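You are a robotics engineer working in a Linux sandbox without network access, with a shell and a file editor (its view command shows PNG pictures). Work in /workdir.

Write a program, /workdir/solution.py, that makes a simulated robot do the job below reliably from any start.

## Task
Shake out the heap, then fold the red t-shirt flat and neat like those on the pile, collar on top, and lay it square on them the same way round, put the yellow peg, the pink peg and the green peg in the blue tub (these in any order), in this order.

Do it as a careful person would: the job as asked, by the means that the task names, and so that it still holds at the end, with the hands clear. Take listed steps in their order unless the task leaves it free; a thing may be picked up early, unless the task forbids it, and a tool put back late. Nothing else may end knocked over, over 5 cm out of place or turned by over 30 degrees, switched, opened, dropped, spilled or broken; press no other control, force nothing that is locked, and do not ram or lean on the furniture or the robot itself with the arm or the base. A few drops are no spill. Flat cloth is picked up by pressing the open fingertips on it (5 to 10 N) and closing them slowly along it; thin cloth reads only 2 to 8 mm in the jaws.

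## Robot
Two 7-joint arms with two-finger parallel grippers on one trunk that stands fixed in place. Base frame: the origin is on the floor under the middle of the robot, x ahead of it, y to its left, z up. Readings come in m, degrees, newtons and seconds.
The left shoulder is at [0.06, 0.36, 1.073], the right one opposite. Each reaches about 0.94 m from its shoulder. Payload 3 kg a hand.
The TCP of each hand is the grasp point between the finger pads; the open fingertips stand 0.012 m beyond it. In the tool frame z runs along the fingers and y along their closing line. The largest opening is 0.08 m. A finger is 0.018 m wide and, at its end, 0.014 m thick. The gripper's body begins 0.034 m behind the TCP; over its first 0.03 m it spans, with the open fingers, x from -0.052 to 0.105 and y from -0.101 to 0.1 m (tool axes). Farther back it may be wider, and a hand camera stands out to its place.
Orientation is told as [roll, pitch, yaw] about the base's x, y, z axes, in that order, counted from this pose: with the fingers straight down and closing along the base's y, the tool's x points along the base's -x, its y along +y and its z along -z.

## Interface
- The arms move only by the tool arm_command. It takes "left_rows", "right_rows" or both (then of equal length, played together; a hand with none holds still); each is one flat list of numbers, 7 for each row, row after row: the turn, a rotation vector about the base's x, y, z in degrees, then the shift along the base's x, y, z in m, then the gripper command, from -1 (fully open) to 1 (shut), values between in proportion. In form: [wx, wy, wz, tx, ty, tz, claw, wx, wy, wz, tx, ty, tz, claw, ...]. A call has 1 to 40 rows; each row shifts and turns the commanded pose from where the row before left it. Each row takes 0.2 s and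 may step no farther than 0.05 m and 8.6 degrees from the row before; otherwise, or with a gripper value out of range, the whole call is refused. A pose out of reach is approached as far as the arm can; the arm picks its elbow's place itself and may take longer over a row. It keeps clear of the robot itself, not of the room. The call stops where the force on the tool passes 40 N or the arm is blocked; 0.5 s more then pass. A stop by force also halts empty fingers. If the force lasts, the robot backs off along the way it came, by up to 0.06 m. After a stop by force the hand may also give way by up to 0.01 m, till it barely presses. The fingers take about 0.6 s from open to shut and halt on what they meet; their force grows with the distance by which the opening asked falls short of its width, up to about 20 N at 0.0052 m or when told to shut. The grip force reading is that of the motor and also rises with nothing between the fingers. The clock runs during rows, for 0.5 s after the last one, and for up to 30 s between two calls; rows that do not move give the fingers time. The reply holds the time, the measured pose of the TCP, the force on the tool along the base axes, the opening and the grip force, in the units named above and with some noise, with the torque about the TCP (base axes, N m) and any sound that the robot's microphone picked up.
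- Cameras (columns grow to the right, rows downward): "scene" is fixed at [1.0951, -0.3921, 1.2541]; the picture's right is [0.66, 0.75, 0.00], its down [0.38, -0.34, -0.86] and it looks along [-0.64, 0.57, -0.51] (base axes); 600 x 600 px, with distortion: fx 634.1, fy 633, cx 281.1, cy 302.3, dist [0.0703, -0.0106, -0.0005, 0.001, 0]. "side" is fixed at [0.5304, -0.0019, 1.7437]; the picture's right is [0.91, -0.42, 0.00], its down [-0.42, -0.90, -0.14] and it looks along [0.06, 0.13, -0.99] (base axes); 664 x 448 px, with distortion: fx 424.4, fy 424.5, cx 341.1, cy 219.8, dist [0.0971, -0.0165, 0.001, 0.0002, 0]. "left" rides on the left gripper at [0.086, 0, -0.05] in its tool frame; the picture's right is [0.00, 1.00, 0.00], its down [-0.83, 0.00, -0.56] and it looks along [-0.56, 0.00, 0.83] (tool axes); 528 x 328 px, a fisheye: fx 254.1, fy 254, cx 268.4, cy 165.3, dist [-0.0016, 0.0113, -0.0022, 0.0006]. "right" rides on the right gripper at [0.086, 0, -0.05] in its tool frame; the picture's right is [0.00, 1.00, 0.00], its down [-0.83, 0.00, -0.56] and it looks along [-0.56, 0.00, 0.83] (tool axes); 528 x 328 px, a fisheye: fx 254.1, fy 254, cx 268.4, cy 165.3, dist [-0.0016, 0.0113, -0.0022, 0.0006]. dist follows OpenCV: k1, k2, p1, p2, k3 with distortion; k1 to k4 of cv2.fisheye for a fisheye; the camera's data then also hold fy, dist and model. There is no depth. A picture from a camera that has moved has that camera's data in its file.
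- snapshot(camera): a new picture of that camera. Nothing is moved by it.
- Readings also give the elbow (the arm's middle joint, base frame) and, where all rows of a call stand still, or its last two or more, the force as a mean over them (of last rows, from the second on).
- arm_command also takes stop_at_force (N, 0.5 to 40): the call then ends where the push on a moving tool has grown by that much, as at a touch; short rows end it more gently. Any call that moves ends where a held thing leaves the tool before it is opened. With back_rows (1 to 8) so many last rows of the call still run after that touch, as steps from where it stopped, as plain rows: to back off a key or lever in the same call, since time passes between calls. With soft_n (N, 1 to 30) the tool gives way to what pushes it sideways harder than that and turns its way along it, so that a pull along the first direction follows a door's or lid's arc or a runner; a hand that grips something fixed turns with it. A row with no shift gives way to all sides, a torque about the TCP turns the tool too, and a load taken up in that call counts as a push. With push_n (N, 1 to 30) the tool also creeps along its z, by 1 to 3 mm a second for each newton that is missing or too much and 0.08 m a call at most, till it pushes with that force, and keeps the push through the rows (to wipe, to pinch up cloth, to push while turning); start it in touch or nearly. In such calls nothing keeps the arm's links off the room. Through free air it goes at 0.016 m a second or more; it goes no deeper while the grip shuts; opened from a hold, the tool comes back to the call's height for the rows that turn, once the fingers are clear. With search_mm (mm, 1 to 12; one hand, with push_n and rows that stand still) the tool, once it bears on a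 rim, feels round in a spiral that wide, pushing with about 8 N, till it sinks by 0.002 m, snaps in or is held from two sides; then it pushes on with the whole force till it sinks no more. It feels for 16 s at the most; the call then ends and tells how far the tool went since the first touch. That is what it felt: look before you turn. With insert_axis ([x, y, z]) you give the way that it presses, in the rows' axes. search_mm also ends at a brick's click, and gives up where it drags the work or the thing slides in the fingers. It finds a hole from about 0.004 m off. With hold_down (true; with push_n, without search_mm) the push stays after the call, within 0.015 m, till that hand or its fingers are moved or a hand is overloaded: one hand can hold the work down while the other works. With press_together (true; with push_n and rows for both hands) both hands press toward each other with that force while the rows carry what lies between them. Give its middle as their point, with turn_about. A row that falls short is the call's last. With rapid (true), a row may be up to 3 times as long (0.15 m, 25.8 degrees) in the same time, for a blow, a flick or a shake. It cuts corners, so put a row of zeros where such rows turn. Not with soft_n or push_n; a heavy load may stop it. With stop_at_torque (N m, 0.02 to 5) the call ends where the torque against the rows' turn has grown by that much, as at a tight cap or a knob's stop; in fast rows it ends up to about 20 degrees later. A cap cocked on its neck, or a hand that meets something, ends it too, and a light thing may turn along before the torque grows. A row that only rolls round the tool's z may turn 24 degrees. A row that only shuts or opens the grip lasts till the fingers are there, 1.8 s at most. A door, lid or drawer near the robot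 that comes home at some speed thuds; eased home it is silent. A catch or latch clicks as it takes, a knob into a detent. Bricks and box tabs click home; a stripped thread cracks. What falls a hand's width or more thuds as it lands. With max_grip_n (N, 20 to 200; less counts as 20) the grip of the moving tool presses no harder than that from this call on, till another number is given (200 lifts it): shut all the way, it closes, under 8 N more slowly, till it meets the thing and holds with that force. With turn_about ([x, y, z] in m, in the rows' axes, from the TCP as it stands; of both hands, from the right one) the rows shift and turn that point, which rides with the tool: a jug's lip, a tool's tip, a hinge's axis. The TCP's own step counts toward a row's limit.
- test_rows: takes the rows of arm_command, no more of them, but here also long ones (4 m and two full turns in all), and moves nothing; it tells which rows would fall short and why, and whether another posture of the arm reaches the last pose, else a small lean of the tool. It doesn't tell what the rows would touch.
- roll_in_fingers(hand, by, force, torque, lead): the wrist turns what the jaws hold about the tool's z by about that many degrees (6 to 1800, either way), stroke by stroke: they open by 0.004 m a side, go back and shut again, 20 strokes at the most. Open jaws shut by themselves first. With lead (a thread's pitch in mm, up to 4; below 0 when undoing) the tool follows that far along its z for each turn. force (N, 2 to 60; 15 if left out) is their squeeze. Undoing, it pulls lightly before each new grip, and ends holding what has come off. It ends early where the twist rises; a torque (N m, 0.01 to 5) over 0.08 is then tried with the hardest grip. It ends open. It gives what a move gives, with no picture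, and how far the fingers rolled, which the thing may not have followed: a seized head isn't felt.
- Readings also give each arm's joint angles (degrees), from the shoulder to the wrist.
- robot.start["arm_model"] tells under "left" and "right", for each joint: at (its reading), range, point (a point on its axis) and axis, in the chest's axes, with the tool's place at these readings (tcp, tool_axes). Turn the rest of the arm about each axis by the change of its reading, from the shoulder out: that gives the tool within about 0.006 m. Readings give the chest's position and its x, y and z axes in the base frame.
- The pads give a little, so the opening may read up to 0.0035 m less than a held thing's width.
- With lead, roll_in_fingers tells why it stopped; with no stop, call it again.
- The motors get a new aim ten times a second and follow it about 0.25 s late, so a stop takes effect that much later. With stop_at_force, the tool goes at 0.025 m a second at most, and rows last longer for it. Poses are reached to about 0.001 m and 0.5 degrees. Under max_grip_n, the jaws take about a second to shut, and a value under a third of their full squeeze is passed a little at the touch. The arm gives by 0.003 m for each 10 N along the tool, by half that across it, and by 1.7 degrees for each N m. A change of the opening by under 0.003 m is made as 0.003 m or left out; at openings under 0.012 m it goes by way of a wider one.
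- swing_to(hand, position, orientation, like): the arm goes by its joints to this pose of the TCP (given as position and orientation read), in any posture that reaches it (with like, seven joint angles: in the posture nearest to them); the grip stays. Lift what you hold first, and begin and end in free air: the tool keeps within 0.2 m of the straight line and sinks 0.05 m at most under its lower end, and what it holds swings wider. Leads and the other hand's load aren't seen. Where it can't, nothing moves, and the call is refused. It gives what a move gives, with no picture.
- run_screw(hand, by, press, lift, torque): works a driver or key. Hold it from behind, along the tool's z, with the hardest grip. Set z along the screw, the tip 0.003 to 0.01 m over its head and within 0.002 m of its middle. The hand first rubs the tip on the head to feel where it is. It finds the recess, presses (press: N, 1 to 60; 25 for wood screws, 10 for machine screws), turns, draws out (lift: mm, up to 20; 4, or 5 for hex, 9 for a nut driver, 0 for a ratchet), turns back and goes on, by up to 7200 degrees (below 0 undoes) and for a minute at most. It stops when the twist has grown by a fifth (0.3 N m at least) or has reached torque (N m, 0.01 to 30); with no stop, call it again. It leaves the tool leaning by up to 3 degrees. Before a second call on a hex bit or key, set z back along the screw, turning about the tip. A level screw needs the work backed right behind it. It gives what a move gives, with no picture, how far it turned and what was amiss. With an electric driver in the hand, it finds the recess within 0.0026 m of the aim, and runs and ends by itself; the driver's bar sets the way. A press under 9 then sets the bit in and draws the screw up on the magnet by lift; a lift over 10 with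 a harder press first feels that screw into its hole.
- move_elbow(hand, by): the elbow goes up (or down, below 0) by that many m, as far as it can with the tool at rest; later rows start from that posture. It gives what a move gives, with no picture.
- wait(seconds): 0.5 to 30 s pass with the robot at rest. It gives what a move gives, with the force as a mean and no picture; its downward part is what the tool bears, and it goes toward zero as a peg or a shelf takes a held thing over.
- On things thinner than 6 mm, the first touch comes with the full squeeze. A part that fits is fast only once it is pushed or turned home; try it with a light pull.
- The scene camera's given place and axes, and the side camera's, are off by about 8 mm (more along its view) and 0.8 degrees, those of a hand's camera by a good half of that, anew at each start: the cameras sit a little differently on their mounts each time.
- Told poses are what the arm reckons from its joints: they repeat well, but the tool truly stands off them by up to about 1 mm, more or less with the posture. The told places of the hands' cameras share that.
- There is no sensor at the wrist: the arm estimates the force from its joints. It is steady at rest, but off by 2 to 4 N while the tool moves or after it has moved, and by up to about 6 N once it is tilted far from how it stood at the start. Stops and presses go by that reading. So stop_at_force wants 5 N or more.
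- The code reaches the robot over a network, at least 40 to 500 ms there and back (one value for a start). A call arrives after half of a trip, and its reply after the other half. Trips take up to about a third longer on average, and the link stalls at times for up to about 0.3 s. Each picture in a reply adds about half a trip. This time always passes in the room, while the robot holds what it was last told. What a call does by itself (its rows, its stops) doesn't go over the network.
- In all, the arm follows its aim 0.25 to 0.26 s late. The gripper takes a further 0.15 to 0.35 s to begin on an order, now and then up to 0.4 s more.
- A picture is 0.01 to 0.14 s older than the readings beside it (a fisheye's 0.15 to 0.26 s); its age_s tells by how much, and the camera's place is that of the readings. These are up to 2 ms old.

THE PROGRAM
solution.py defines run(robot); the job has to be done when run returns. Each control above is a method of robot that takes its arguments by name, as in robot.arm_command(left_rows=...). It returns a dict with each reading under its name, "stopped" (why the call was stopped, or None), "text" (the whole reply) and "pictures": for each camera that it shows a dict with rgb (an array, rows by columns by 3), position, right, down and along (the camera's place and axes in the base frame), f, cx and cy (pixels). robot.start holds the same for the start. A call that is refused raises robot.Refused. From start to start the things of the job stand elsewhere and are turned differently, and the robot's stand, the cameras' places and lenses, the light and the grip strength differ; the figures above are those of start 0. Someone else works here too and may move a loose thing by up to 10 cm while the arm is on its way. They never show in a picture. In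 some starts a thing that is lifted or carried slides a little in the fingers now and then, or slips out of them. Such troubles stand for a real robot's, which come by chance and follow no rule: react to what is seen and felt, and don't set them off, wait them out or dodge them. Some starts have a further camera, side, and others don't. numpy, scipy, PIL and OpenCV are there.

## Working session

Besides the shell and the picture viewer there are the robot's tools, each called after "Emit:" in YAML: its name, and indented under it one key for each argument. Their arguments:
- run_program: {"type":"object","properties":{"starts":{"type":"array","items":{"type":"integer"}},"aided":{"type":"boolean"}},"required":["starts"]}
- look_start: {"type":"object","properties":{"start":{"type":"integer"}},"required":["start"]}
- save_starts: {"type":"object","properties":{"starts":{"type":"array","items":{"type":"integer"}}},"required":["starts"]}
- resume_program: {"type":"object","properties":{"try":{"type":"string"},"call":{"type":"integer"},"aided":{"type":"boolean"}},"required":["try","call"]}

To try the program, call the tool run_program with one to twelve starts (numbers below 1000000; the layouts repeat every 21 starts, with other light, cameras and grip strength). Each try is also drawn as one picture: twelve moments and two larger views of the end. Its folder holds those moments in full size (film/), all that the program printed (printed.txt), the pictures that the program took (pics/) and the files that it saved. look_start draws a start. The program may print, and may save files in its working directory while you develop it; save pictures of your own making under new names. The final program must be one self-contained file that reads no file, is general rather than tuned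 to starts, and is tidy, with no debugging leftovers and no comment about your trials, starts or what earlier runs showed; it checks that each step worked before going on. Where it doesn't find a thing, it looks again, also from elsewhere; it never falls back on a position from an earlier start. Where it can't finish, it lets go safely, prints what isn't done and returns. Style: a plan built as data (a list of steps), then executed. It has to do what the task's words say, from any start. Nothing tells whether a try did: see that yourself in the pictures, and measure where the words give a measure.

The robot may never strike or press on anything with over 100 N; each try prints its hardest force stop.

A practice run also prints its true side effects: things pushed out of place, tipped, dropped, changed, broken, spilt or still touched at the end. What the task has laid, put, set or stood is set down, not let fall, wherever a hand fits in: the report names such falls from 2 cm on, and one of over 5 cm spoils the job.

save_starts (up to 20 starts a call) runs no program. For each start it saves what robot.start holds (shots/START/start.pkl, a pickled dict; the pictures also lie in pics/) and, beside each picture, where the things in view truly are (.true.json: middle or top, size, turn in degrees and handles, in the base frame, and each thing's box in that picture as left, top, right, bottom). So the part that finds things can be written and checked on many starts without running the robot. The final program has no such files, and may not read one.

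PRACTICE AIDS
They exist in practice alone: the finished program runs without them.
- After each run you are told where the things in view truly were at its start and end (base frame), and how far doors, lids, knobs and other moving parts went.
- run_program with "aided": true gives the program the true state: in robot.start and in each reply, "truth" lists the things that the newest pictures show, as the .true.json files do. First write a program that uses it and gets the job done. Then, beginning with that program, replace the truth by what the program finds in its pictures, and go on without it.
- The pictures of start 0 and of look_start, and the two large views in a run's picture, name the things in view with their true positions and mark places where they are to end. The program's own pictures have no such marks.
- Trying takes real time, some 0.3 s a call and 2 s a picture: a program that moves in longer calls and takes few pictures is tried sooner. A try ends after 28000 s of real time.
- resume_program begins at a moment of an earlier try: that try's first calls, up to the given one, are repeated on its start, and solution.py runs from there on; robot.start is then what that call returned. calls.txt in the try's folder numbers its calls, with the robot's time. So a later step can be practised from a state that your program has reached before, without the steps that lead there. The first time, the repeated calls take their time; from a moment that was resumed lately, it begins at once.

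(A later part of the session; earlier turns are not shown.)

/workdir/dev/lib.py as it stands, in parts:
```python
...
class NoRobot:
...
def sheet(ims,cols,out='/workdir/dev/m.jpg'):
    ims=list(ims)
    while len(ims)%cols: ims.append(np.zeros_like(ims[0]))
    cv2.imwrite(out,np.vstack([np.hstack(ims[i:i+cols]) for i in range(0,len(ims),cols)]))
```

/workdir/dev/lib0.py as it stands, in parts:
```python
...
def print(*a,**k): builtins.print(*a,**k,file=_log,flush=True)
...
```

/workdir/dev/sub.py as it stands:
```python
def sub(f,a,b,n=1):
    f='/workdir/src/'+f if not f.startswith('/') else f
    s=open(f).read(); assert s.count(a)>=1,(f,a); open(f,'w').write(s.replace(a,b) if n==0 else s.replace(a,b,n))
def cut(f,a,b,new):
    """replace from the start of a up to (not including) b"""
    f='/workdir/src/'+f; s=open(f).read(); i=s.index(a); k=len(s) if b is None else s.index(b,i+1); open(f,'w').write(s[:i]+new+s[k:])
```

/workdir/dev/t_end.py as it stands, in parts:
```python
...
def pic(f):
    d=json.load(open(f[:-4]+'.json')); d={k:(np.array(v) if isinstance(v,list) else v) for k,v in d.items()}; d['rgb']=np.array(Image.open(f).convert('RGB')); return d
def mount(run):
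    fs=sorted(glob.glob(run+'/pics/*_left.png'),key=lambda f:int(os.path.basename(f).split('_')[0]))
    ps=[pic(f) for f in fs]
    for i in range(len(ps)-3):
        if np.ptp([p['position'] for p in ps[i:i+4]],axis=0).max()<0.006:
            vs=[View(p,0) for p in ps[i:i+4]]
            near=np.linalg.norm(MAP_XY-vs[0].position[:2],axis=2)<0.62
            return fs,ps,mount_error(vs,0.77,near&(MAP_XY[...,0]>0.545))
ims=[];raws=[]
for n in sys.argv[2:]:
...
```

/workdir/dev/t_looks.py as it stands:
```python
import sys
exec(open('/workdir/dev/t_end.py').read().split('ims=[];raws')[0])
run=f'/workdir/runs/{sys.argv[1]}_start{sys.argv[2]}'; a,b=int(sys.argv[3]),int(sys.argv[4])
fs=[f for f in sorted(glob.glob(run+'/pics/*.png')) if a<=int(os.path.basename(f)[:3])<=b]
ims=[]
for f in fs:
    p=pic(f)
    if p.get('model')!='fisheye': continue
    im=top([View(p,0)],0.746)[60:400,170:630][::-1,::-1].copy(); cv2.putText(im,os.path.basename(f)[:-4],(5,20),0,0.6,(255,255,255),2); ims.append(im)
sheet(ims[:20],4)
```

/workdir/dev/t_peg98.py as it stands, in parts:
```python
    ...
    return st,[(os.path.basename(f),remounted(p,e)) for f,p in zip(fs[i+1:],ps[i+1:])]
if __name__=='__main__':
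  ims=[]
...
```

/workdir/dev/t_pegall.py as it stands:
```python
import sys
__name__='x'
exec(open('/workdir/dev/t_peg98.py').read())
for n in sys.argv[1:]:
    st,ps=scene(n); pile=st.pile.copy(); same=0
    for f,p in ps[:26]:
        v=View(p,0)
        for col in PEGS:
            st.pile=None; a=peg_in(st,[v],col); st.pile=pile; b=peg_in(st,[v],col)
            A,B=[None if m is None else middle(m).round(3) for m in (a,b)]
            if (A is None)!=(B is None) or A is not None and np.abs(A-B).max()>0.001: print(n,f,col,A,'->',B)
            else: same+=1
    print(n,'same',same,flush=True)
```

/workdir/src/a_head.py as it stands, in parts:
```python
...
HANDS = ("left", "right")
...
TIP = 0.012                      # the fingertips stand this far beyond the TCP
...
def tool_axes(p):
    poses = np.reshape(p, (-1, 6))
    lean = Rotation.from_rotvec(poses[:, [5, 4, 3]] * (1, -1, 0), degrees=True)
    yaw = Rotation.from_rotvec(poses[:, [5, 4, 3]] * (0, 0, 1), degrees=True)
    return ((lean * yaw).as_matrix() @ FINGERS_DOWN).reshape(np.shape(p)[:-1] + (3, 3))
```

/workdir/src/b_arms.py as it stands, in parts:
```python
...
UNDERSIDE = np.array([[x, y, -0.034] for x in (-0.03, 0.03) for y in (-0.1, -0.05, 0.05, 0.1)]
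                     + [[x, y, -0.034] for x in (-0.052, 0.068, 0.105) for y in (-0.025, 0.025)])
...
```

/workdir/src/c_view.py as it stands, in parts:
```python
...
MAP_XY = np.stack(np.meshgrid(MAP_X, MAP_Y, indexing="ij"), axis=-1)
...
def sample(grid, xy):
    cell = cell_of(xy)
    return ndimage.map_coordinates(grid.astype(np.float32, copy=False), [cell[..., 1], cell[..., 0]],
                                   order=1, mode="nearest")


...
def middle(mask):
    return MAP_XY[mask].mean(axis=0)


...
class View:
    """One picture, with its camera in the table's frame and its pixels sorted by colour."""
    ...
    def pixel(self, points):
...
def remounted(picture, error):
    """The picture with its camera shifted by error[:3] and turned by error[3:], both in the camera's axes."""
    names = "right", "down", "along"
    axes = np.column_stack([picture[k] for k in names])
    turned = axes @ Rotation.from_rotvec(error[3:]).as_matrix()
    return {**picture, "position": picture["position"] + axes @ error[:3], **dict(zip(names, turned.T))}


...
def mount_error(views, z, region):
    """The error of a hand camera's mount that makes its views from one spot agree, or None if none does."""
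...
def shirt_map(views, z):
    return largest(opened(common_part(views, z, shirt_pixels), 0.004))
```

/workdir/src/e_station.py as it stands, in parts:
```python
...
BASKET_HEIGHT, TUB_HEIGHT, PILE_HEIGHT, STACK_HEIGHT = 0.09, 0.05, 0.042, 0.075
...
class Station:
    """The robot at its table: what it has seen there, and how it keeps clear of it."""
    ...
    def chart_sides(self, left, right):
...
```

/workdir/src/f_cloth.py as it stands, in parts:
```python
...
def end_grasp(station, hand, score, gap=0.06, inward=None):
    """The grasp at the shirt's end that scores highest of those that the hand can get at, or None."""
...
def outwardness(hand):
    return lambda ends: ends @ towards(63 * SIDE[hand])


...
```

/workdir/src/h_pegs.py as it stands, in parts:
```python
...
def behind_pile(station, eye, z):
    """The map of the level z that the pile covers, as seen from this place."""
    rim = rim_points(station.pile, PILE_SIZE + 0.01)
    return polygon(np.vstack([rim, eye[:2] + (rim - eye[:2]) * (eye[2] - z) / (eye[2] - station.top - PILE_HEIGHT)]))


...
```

View /workdir/dev/m.jpg

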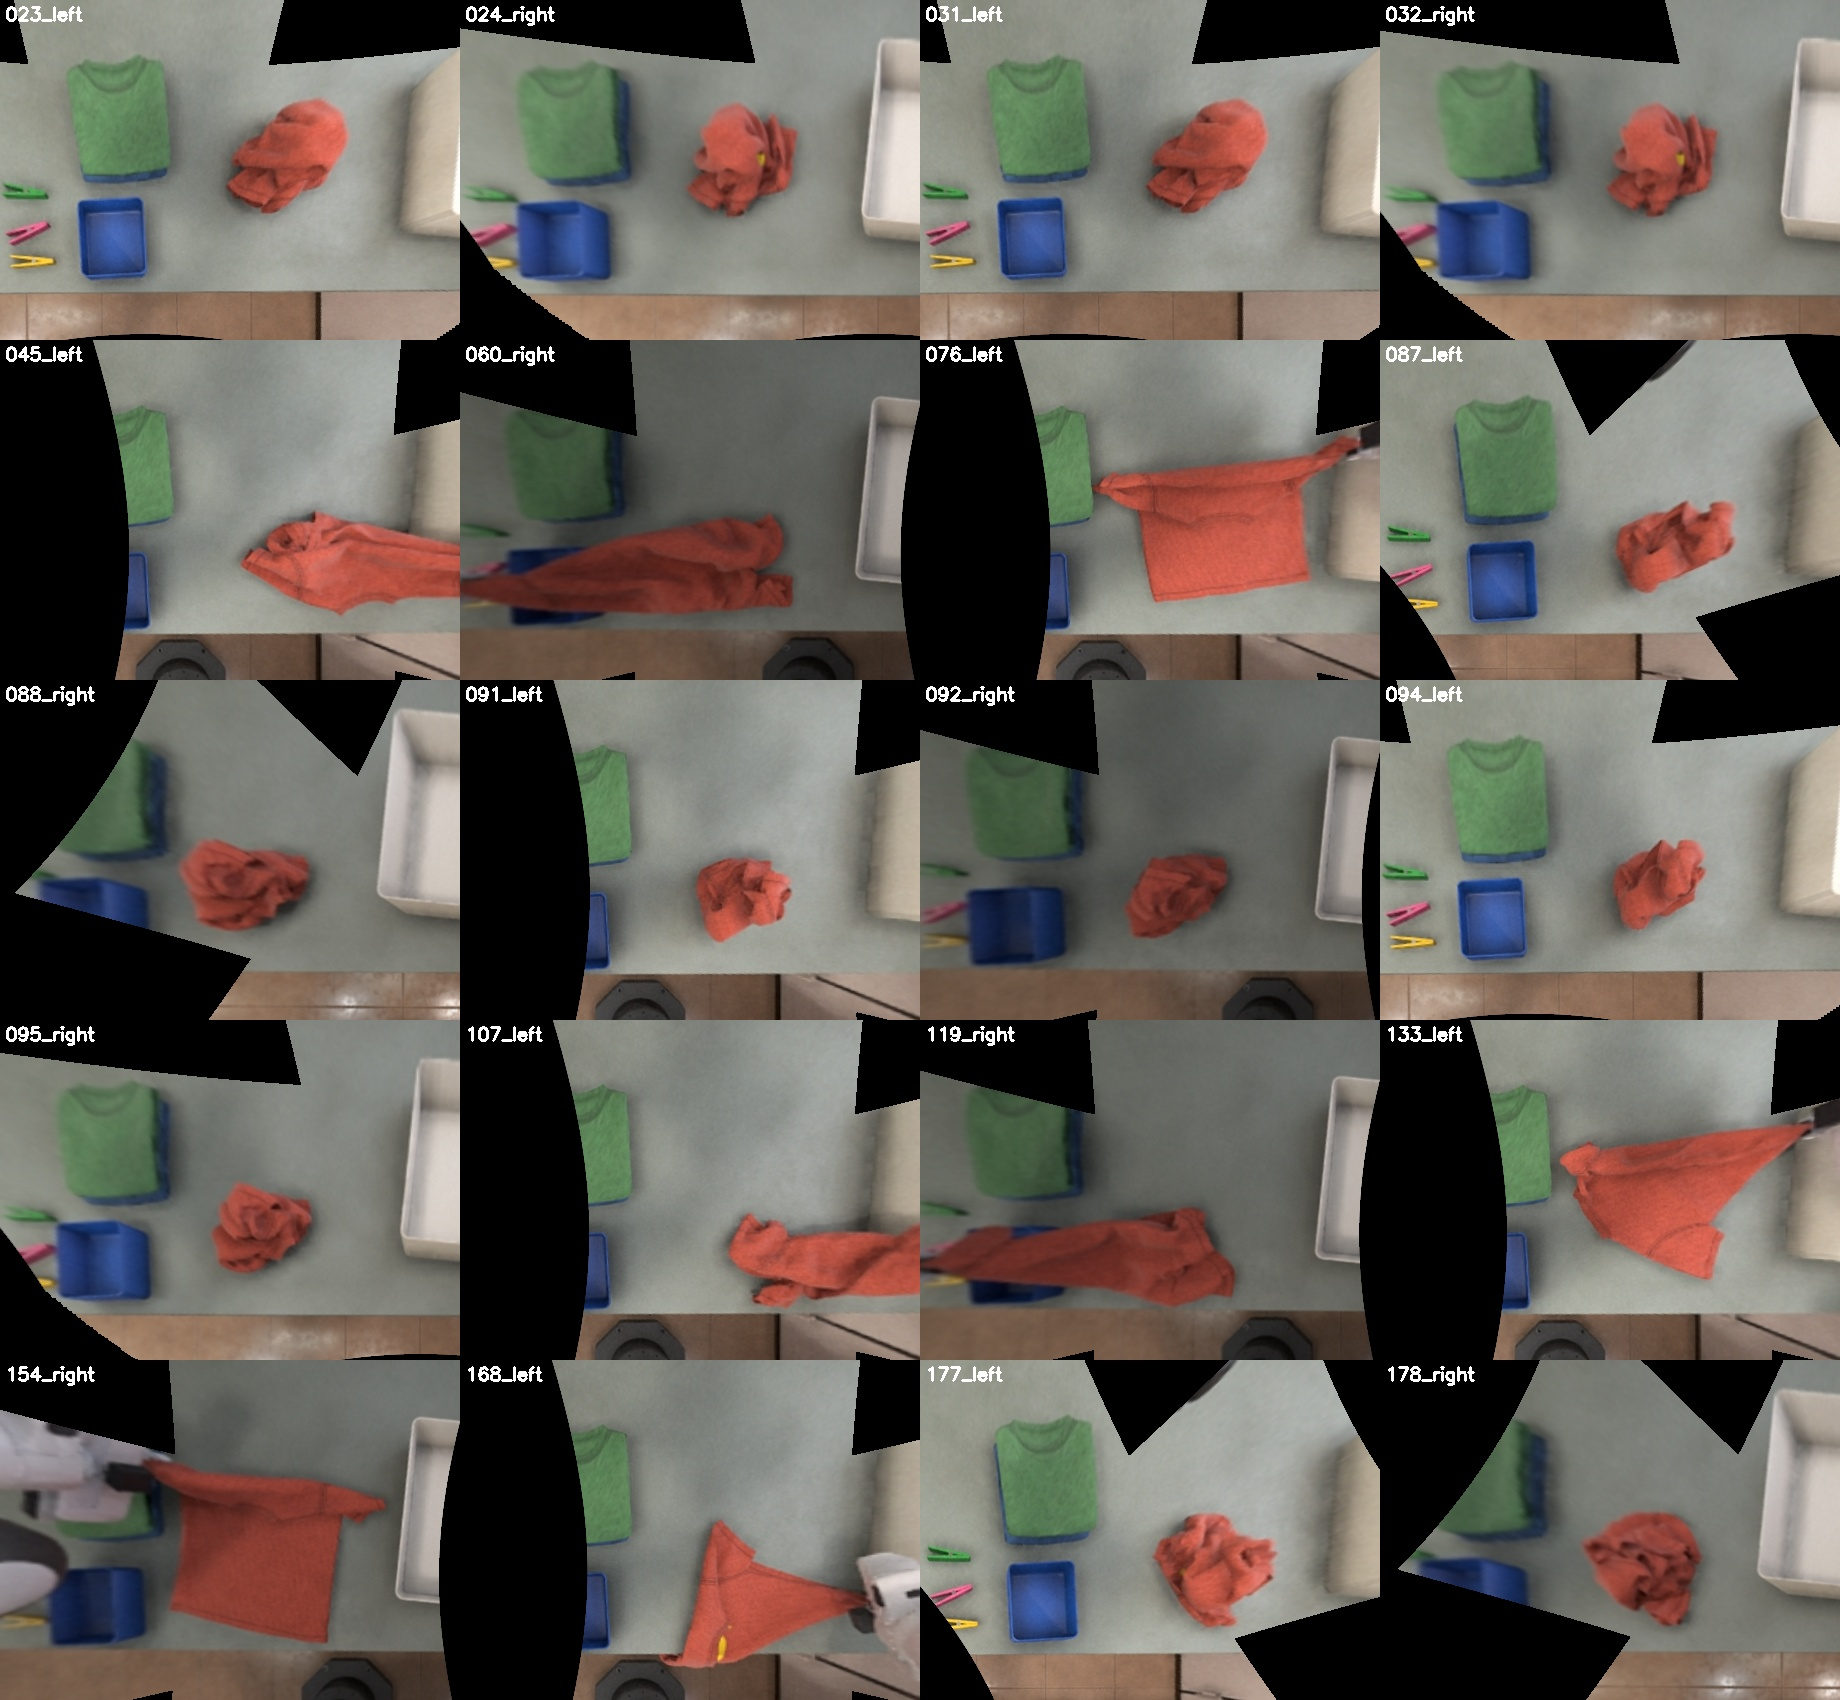

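```bash
cd /workdir; python3 - <<'E'
exec(open('dev/sub.py').read())
sub('h_pegs.py','(eye[2] - station.top - PILE_HEIGHT)','(eye[2] - station.top - STACK_HEIGHT)')
E
grep -n -A4 "def behind_pile" src/h_pegs.py; (python3 dev/t_pegall.py 95 96 97 98 99 > /tmp/a.txt & python3 dev/t_pegall.py 101 102 103 104 105 106 > /tmp/b.txt; wait); cat /tmp/a.txt /tmp/b.txt | cut -c1-80; cat dev/dry.py | head -60
```

```text
28:def behind_pile(station, eye, z):
29-    """The map of the level z that the pile covers, as seen from this place."""
30-    rim = rim_points(station.pile, PILE_SIZE + 0.01)
31-    return polygon(np.vstack([rim, eye[:2] + (rim - eye[:2]) * (eye[2] - z) / (eye[2] - station.top - STACK_HEIGHT)]))
32-
95 same 33
96 same 30
97 same 30
98 250_left.png green [0.782 0.207] -> [0.687 0.401]
98 256_left.png green [0.783 0.208] -> [0.687 0.402]
98 263_left.png green [0.783 0.207] -> [0.687 0.402]
98 269_left.png green [0.782 0.207] -> [0.687 0.402]
98 275_left.png green [0.783 0.207] -> [0.687 0.402]
98 281_left.png green [0.783 0.207] -> [0.687 0.402]
98 288_left.png green [0.783 0.206] -> [0.687 0.402]
98 304_left.png green [0.783 0.207] -> [0.687 0.402]
98 311_left.png green [0.783 0.206] -> [0.687 0.402]
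98 same 69
99 256_left.png yellow [0.97  0.205] -> [0.643 0.308]
99 271_left.png green [0.792 0.283] -> [0.686 0.523]
99 same 34
101 same 30
102 same 30
103 same 30
104 same 30
105 same 30
106 same 30
"""kinematic dry run of the cloth and pile steps on the charted layouts, with made-up shirt shapes"""
exec(open('/workdir/dev/lib.py').read())
import sys
VERB=os.environ.get('V','').split(',')
def note(*a):
    if a[0].strip() in VERB: print('      ',*a)
class _S:
    truth={}
    def own(s): return None
_spy=[_S()]
def rect_map(c,a,s): return polygon(rim_points(np.r_[c[:2],a],np.array(s[:2])))
def chart_of(n): return pickle.load(open(sorted(glob.glob(f'/workdir/runs/03[2-3]_start{n}/chart.pkl'))[-1],'rb'))
class Kin(Arms):
    def pose(s,h): return s.at[h].copy()
    def opening(s,h): return 0.004 if s.gap[h]==0 else s.gap[h]
    def jaws(s,gaps,**k): s.gap.update(gaps)
    def move(s,ways,speed=0.22,gaps=None,rest=0,**o):
        s.gap.update(gaps or {}); ways={h:[s.at[h],*np.atleast_2d(w)] for h,w in ways.items()}
        if o.get('stop_at_force')==5: ways={h:[w[0],shifted(w[0],dy=SIDE[h]*(s.span-(s.at['left'][1]-s.at['right'][1]))/2)] for h,w in ways.items()}
        bad={}
        for i in range(len(next(iter(ways.values())))-1):
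            for t in np.linspace(0,1,7)[1:]:
                for h,w in ways.items():
                    p=s.at[h]=w[i]+(w[i+1]-w[i])*t; sp=s.limb(h,p)[2]
                    if sp<-0.008: bad['reach '+h]=min(bad.get('reach '+h,(0,)),(round(sp,3),i,tuple(p.round(2))))
                    tw=-SIDE[h]*(p[3]-s.bearing(h,p))
                    if not -100<tw<190: bad['twist '+h]=(round(tw),i)
                    u=p[:3]+UNDERSIDE@tool_axes(p).T; u=np.vstack([u,[p[:3]+tool_axes(p)@(0,k*(s.gap[h]/2+0.007),TIP-0.003) for k in(-1,1)]])
                    c=(u[:,2]-s.st.top-sample(s.true,u)*1.0)[sample(s.true,u)>0.01]
                    if len(c) and c.min()<0 and not s.sliding: bad['hit '+h]=min(bad.get('hit '+h,(0,)),(round(c.min(),3),i,tuple(p.round(2))))
                r=s.room_between(s.at)
                if r<-0.006: bad['room']=min(bad.get('room',(0,)),(round(r,3),i,t))
        if bad:
            import traceback; print('    !',[f.name for f in traceback.extract_stack()[-4:-1]],str(bad).replace('np.float64',''))
        return False
def setup(n):
    d=chart_of(n); st=Station(NoRobot()); st.arms=a=Kin(NoRobot()); a.st=st; a.frame=d['frame']; a.span=0.5; a.sliding=False
    st.edge,st.lane,st.top=d['edge'],d['lane'],d['top']; st.T={k:(turn(-a.frame)@t['centre'],t.get('yaw',0)-a.frame,t['size']) for k,t in d['truth'].items() if 'size' in t and 'centre' in t}
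    s0=station_of(glob.glob(f'/workdir/runs/03[2-3]_start{n}/v02*.pkl')[0]); s0.shirt=shirt_map(s0.views,s0.top+0.006); s0.lane=middle(s0.shirt)[1]+np.array([-.3,.3]); s0.chart_sides(*s0.views)
    for k,v in s0.things.items(): st.chart(k,*v)
    st.heap=s0.shirt; st.lane=s0.lane
    a.true=np.max([rect_map(*st.T[k])*np.float32(h) for k,h in(('washing basket',.09),('blue tub',.05),('folded green t-shirt',.042)) if k in st.T],axis=0)
    a.at={h:st.lookout(h) for h in HANDS}
    def look(hands=HANDS): a.move({h:st.lookout(h) for h in hands},gaps=dict.fromkeys(hands,FULL_GAP))
    st.look=look
    return st
def shape(origin,down,cut=None):
    half=np.array(CORNERS); c=np.vstack([half,half[::-1]*(1,-1)])
    if cut: c=cut(c)
    m=np.zeros(MAP_XY.shape[:2],np.uint8); return cv2.fillPoly(m,[np.round(cell_of(Lie(None,origin,down).place(*c.T))).astype(np.int32)],1)>0
def print_on(st,level=0): return st.chest
def flat(st,x,y,down,up):
    st.shirt=shape((x,y),down); st.chest=(np.linalg.norm(MAP_XY-Lie(None,(x,y),down).place(.15,0),axis=2)<0.03)&up
def attempt(f,*a):
    try: return f(*a)
    except Trouble as e: print('    TROUBLE',f.__name__,e)
def cloth(st,rng):
    a=st.arms
    for free in HANDS:
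      for hand in HANDS:
```

```bash
cd /workdir; python3 dev/t_looks.py 051 105 33 270; cp dev/m.jpg dev/m1.jpg; python3 dev/t_looks.py 051 106 33 230
```

```text
(no output)
```

View /workdir/dev/m1.jpg

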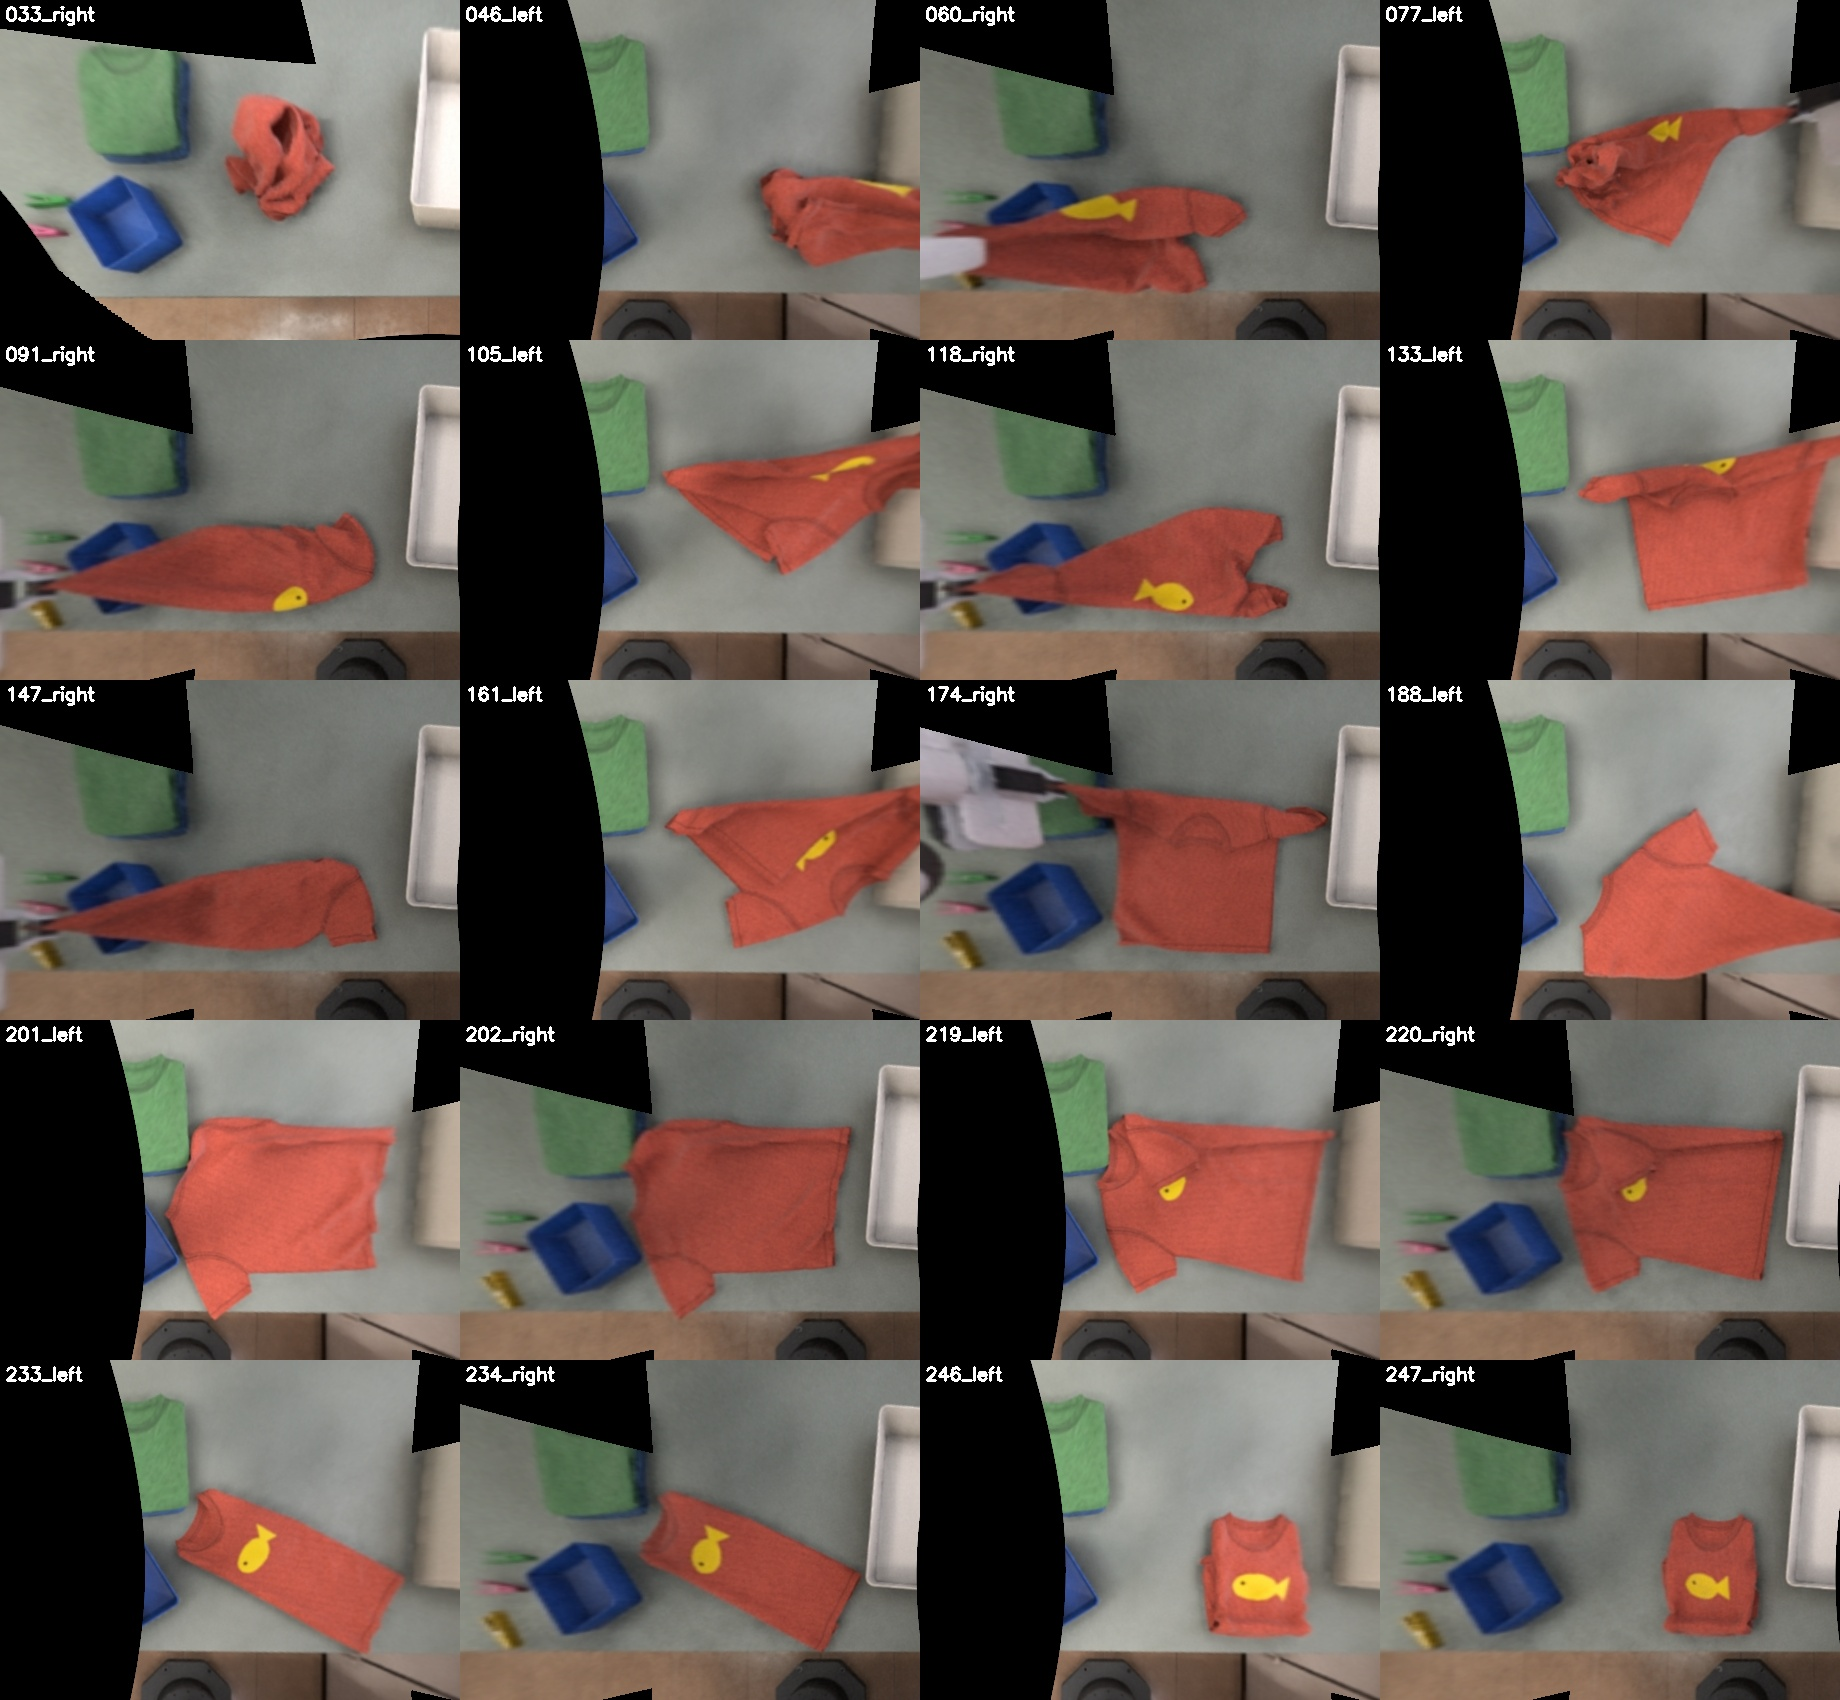

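View /workdir/dev/m.jpg

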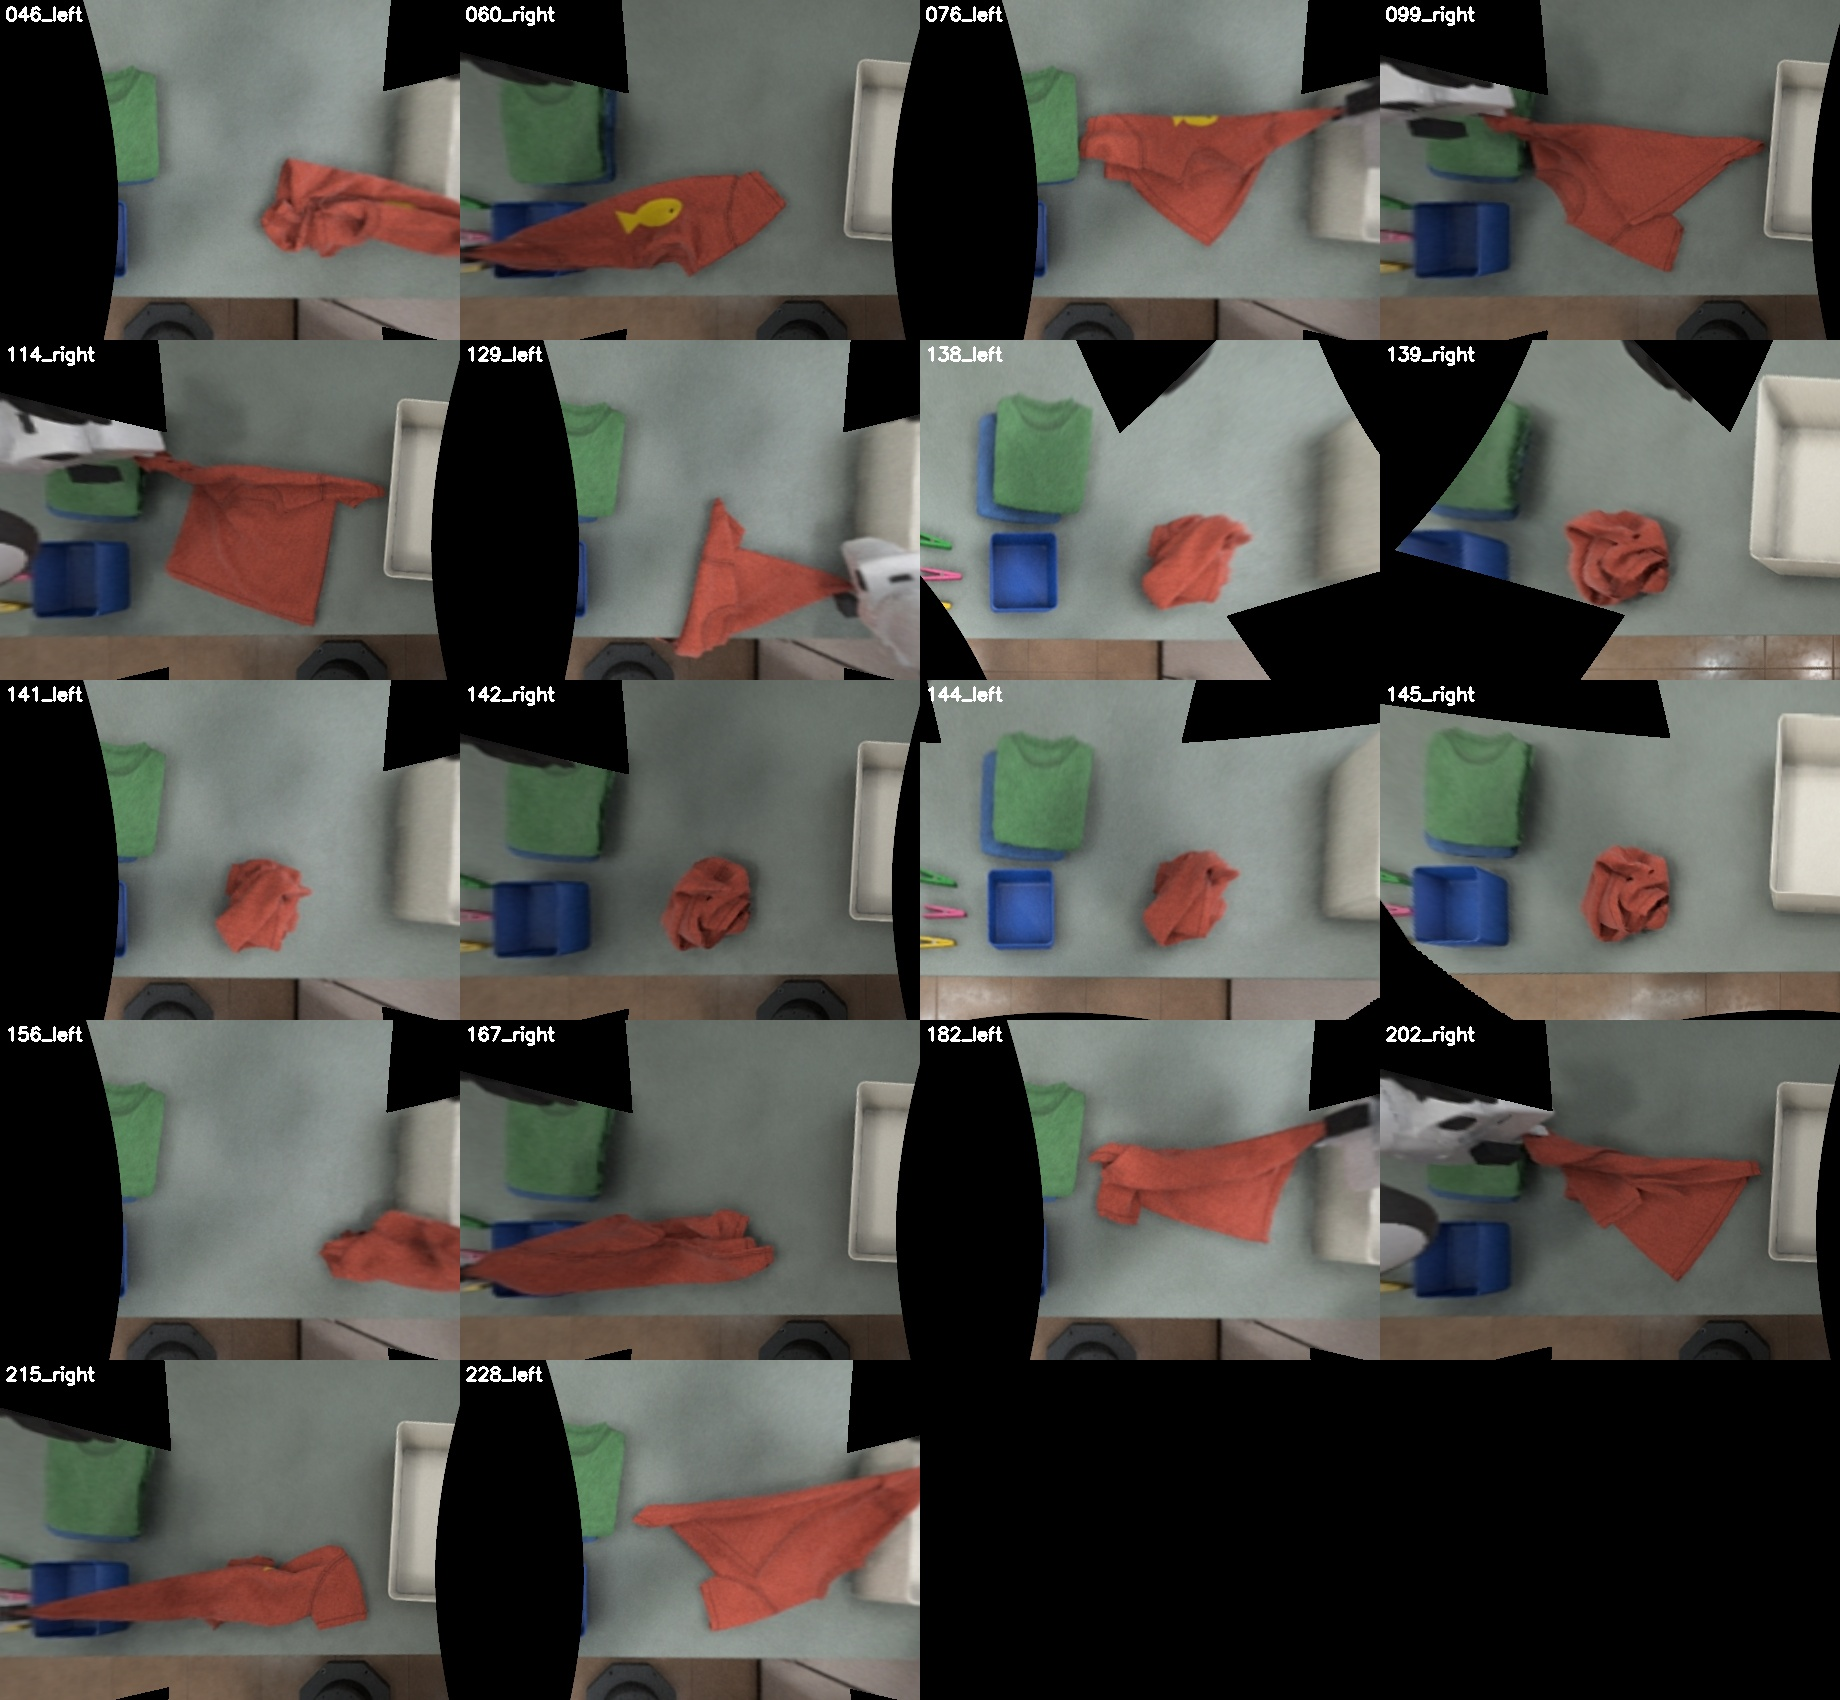

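```bash
cd /workdir; cat > dev/t_beside.py <<'E'
import sys
exec(open('/workdir/dev/t_end.py').read().split('ims=[];raws')[0])
def mounts(run):
    out={}
    for h in HANDS:
        fs=sorted(glob.glob(run+f'/pics/*_{h}.png')); ps=[pic(f) for f in fs[:12]]
        for i in range(len(ps)-3):
            if np.ptp([p['position'] for p in ps[i:i+4]],axis=0).max()<0.006:
                vs=[View(p,0) for p in ps[i:i+4]]; near=np.linalg.norm(MAP_XY-vs[0].position[:2],axis=2)<0.62
                out[h]=mount_error(vs,0.77,near&(MAP_XY[...,0]>0.545)),remounted(ps[i+5],np.zeros(6)); break
    return out
def station_at(run):
    m=mounts(run); st=Station(NoRobot()); st.edge=0.517; st.top=0.74
    st.views=[View(remounted(m[h][1],m[h][0]),0) for h in HANDS]; st.shirt=shirt_map(st.views,0.746)
    st.lane=middle(st.shirt)[1]+np.array([-.3,.3]); st.chart_sides(*st.views); st.leaves_room=lambda h,p:True
    return st,{h:m[h][0] for h in HANDS}
def draw(st,v,p,gap,z=0.746,r=0.15,k=0.0006):
    g=np.arange(-r,r,k); X,Y=np.meshgrid(-g,-g,indexing='ij'); xy=p[:2]+np.dstack([X,Y])
    im=np.ascontiguousarray(cv2.remap(v.picture['rgb'],v.pixel(np.dstack([xy,np.full(X.shape,z)])).astype(np.float32),None,cv2.INTER_CUBIC)[...,::-1])
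    px=lambda q:np.int32(np.round((r-(np.asarray(q)[...,:2]-p[:2]))[...,::-1]/k))
    h=(sample(st.heights,xy)>0.02).astype(np.uint8); cv2.drawContours(im,cv2.findContours(h,1,2)[0],-1,(255,255,255),1)
    A=tool_axes(p)
    for s in(-1,1):
        for zz,c in((TIP,(0,255,255)),(-0.02,(255,0,255))):
            cv2.polylines(im,[px(p[:3]+np.array([[x,s*(gap/2+y),zz] for x,y in((-.009,0),(.009,0),(.009,.014),(-.009,.014))])@A.T)],True,c,1)
    for u in p[:3]+UNDERSIDE@A.T: cv2.putText(im,'%d'%round((u[2]-st.top)*1000),tuple(map(int,px(u))),0,0.4,(255,255,0),1)
    return im
if __name__=='__main__':
    ims=[]
    for n,f in((96,'076_left'),(106,'076_left'),(106,'182_left')):
        run=f'/workdir/runs/051_start{n}'; st,m=station_at(run); lane=st.views[0]
        v=View(remounted(pic(f'{run}/pics/{f}.png'),m['left']),0); st.views=[v]; st.shirt=shirt_map([v],0.746)
        p,runs=end_grasp(st,'left',outwardness('left'),0.05); print(n,st.lane,p,runs)
        ims.append([draw(st,v,p,0.05),draw(st,lane,p,0.05,0.775)])
    sheet([a for a,b in ims]+[b for a,b in ims],3)
E
python3 dev/t_beside.py; sed -n 54,62p runs/051_start96/calls.txt; sed -n 54,75p runs/051_start106/calls.txt | tr '\n' '|'
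```

```text
96 [-0.346  0.122] [   0.81     0.088    0.752 -131.708   15.968   17.917] -101.70828016339128
106 [-0.324  0.142] [   0.813    0.109    0.752 -119.979   11.993   20.789] -59.97935440011973
106 [-0.324  0.142] [   0.808    0.07     0.752 -140.053   18.399   15.41 ] -80.0526622979833
54 114.5 s arm_command
55 119.5 s arm_command
56 121.0 s arm_command
57 122.5 s arm_command
58 124.6 s arm_command
59 124.8 s snapshot
60 128.7 s arm_command
61 129.5 s arm_command
62 131.0 s arm_command
54 128.2 s arm_command|55 129.5 s arm_command|56 131.0 s arm_command|57 133.3 s arm_command|58 133.5 s snapshot|59 137.6 s arm_command|60 139.1 s arm_command|61 143.6 s arm_command|62 145.7 s arm_command|63 147.0 s arm_command|64 148.5 s arm_command|65 152.2 s arm_command|66 154.1 s arm_command|67 157.6 s arm_command|68 160.9 s arm_command|69 166.8 s arm_command|70 167.7 s arm_command|71 169.6 s arm_command|72 174.9 s arm_command|73 176.2 s arm_command|74 177.7 s arm_command|75 179.8 s arm_command|
```

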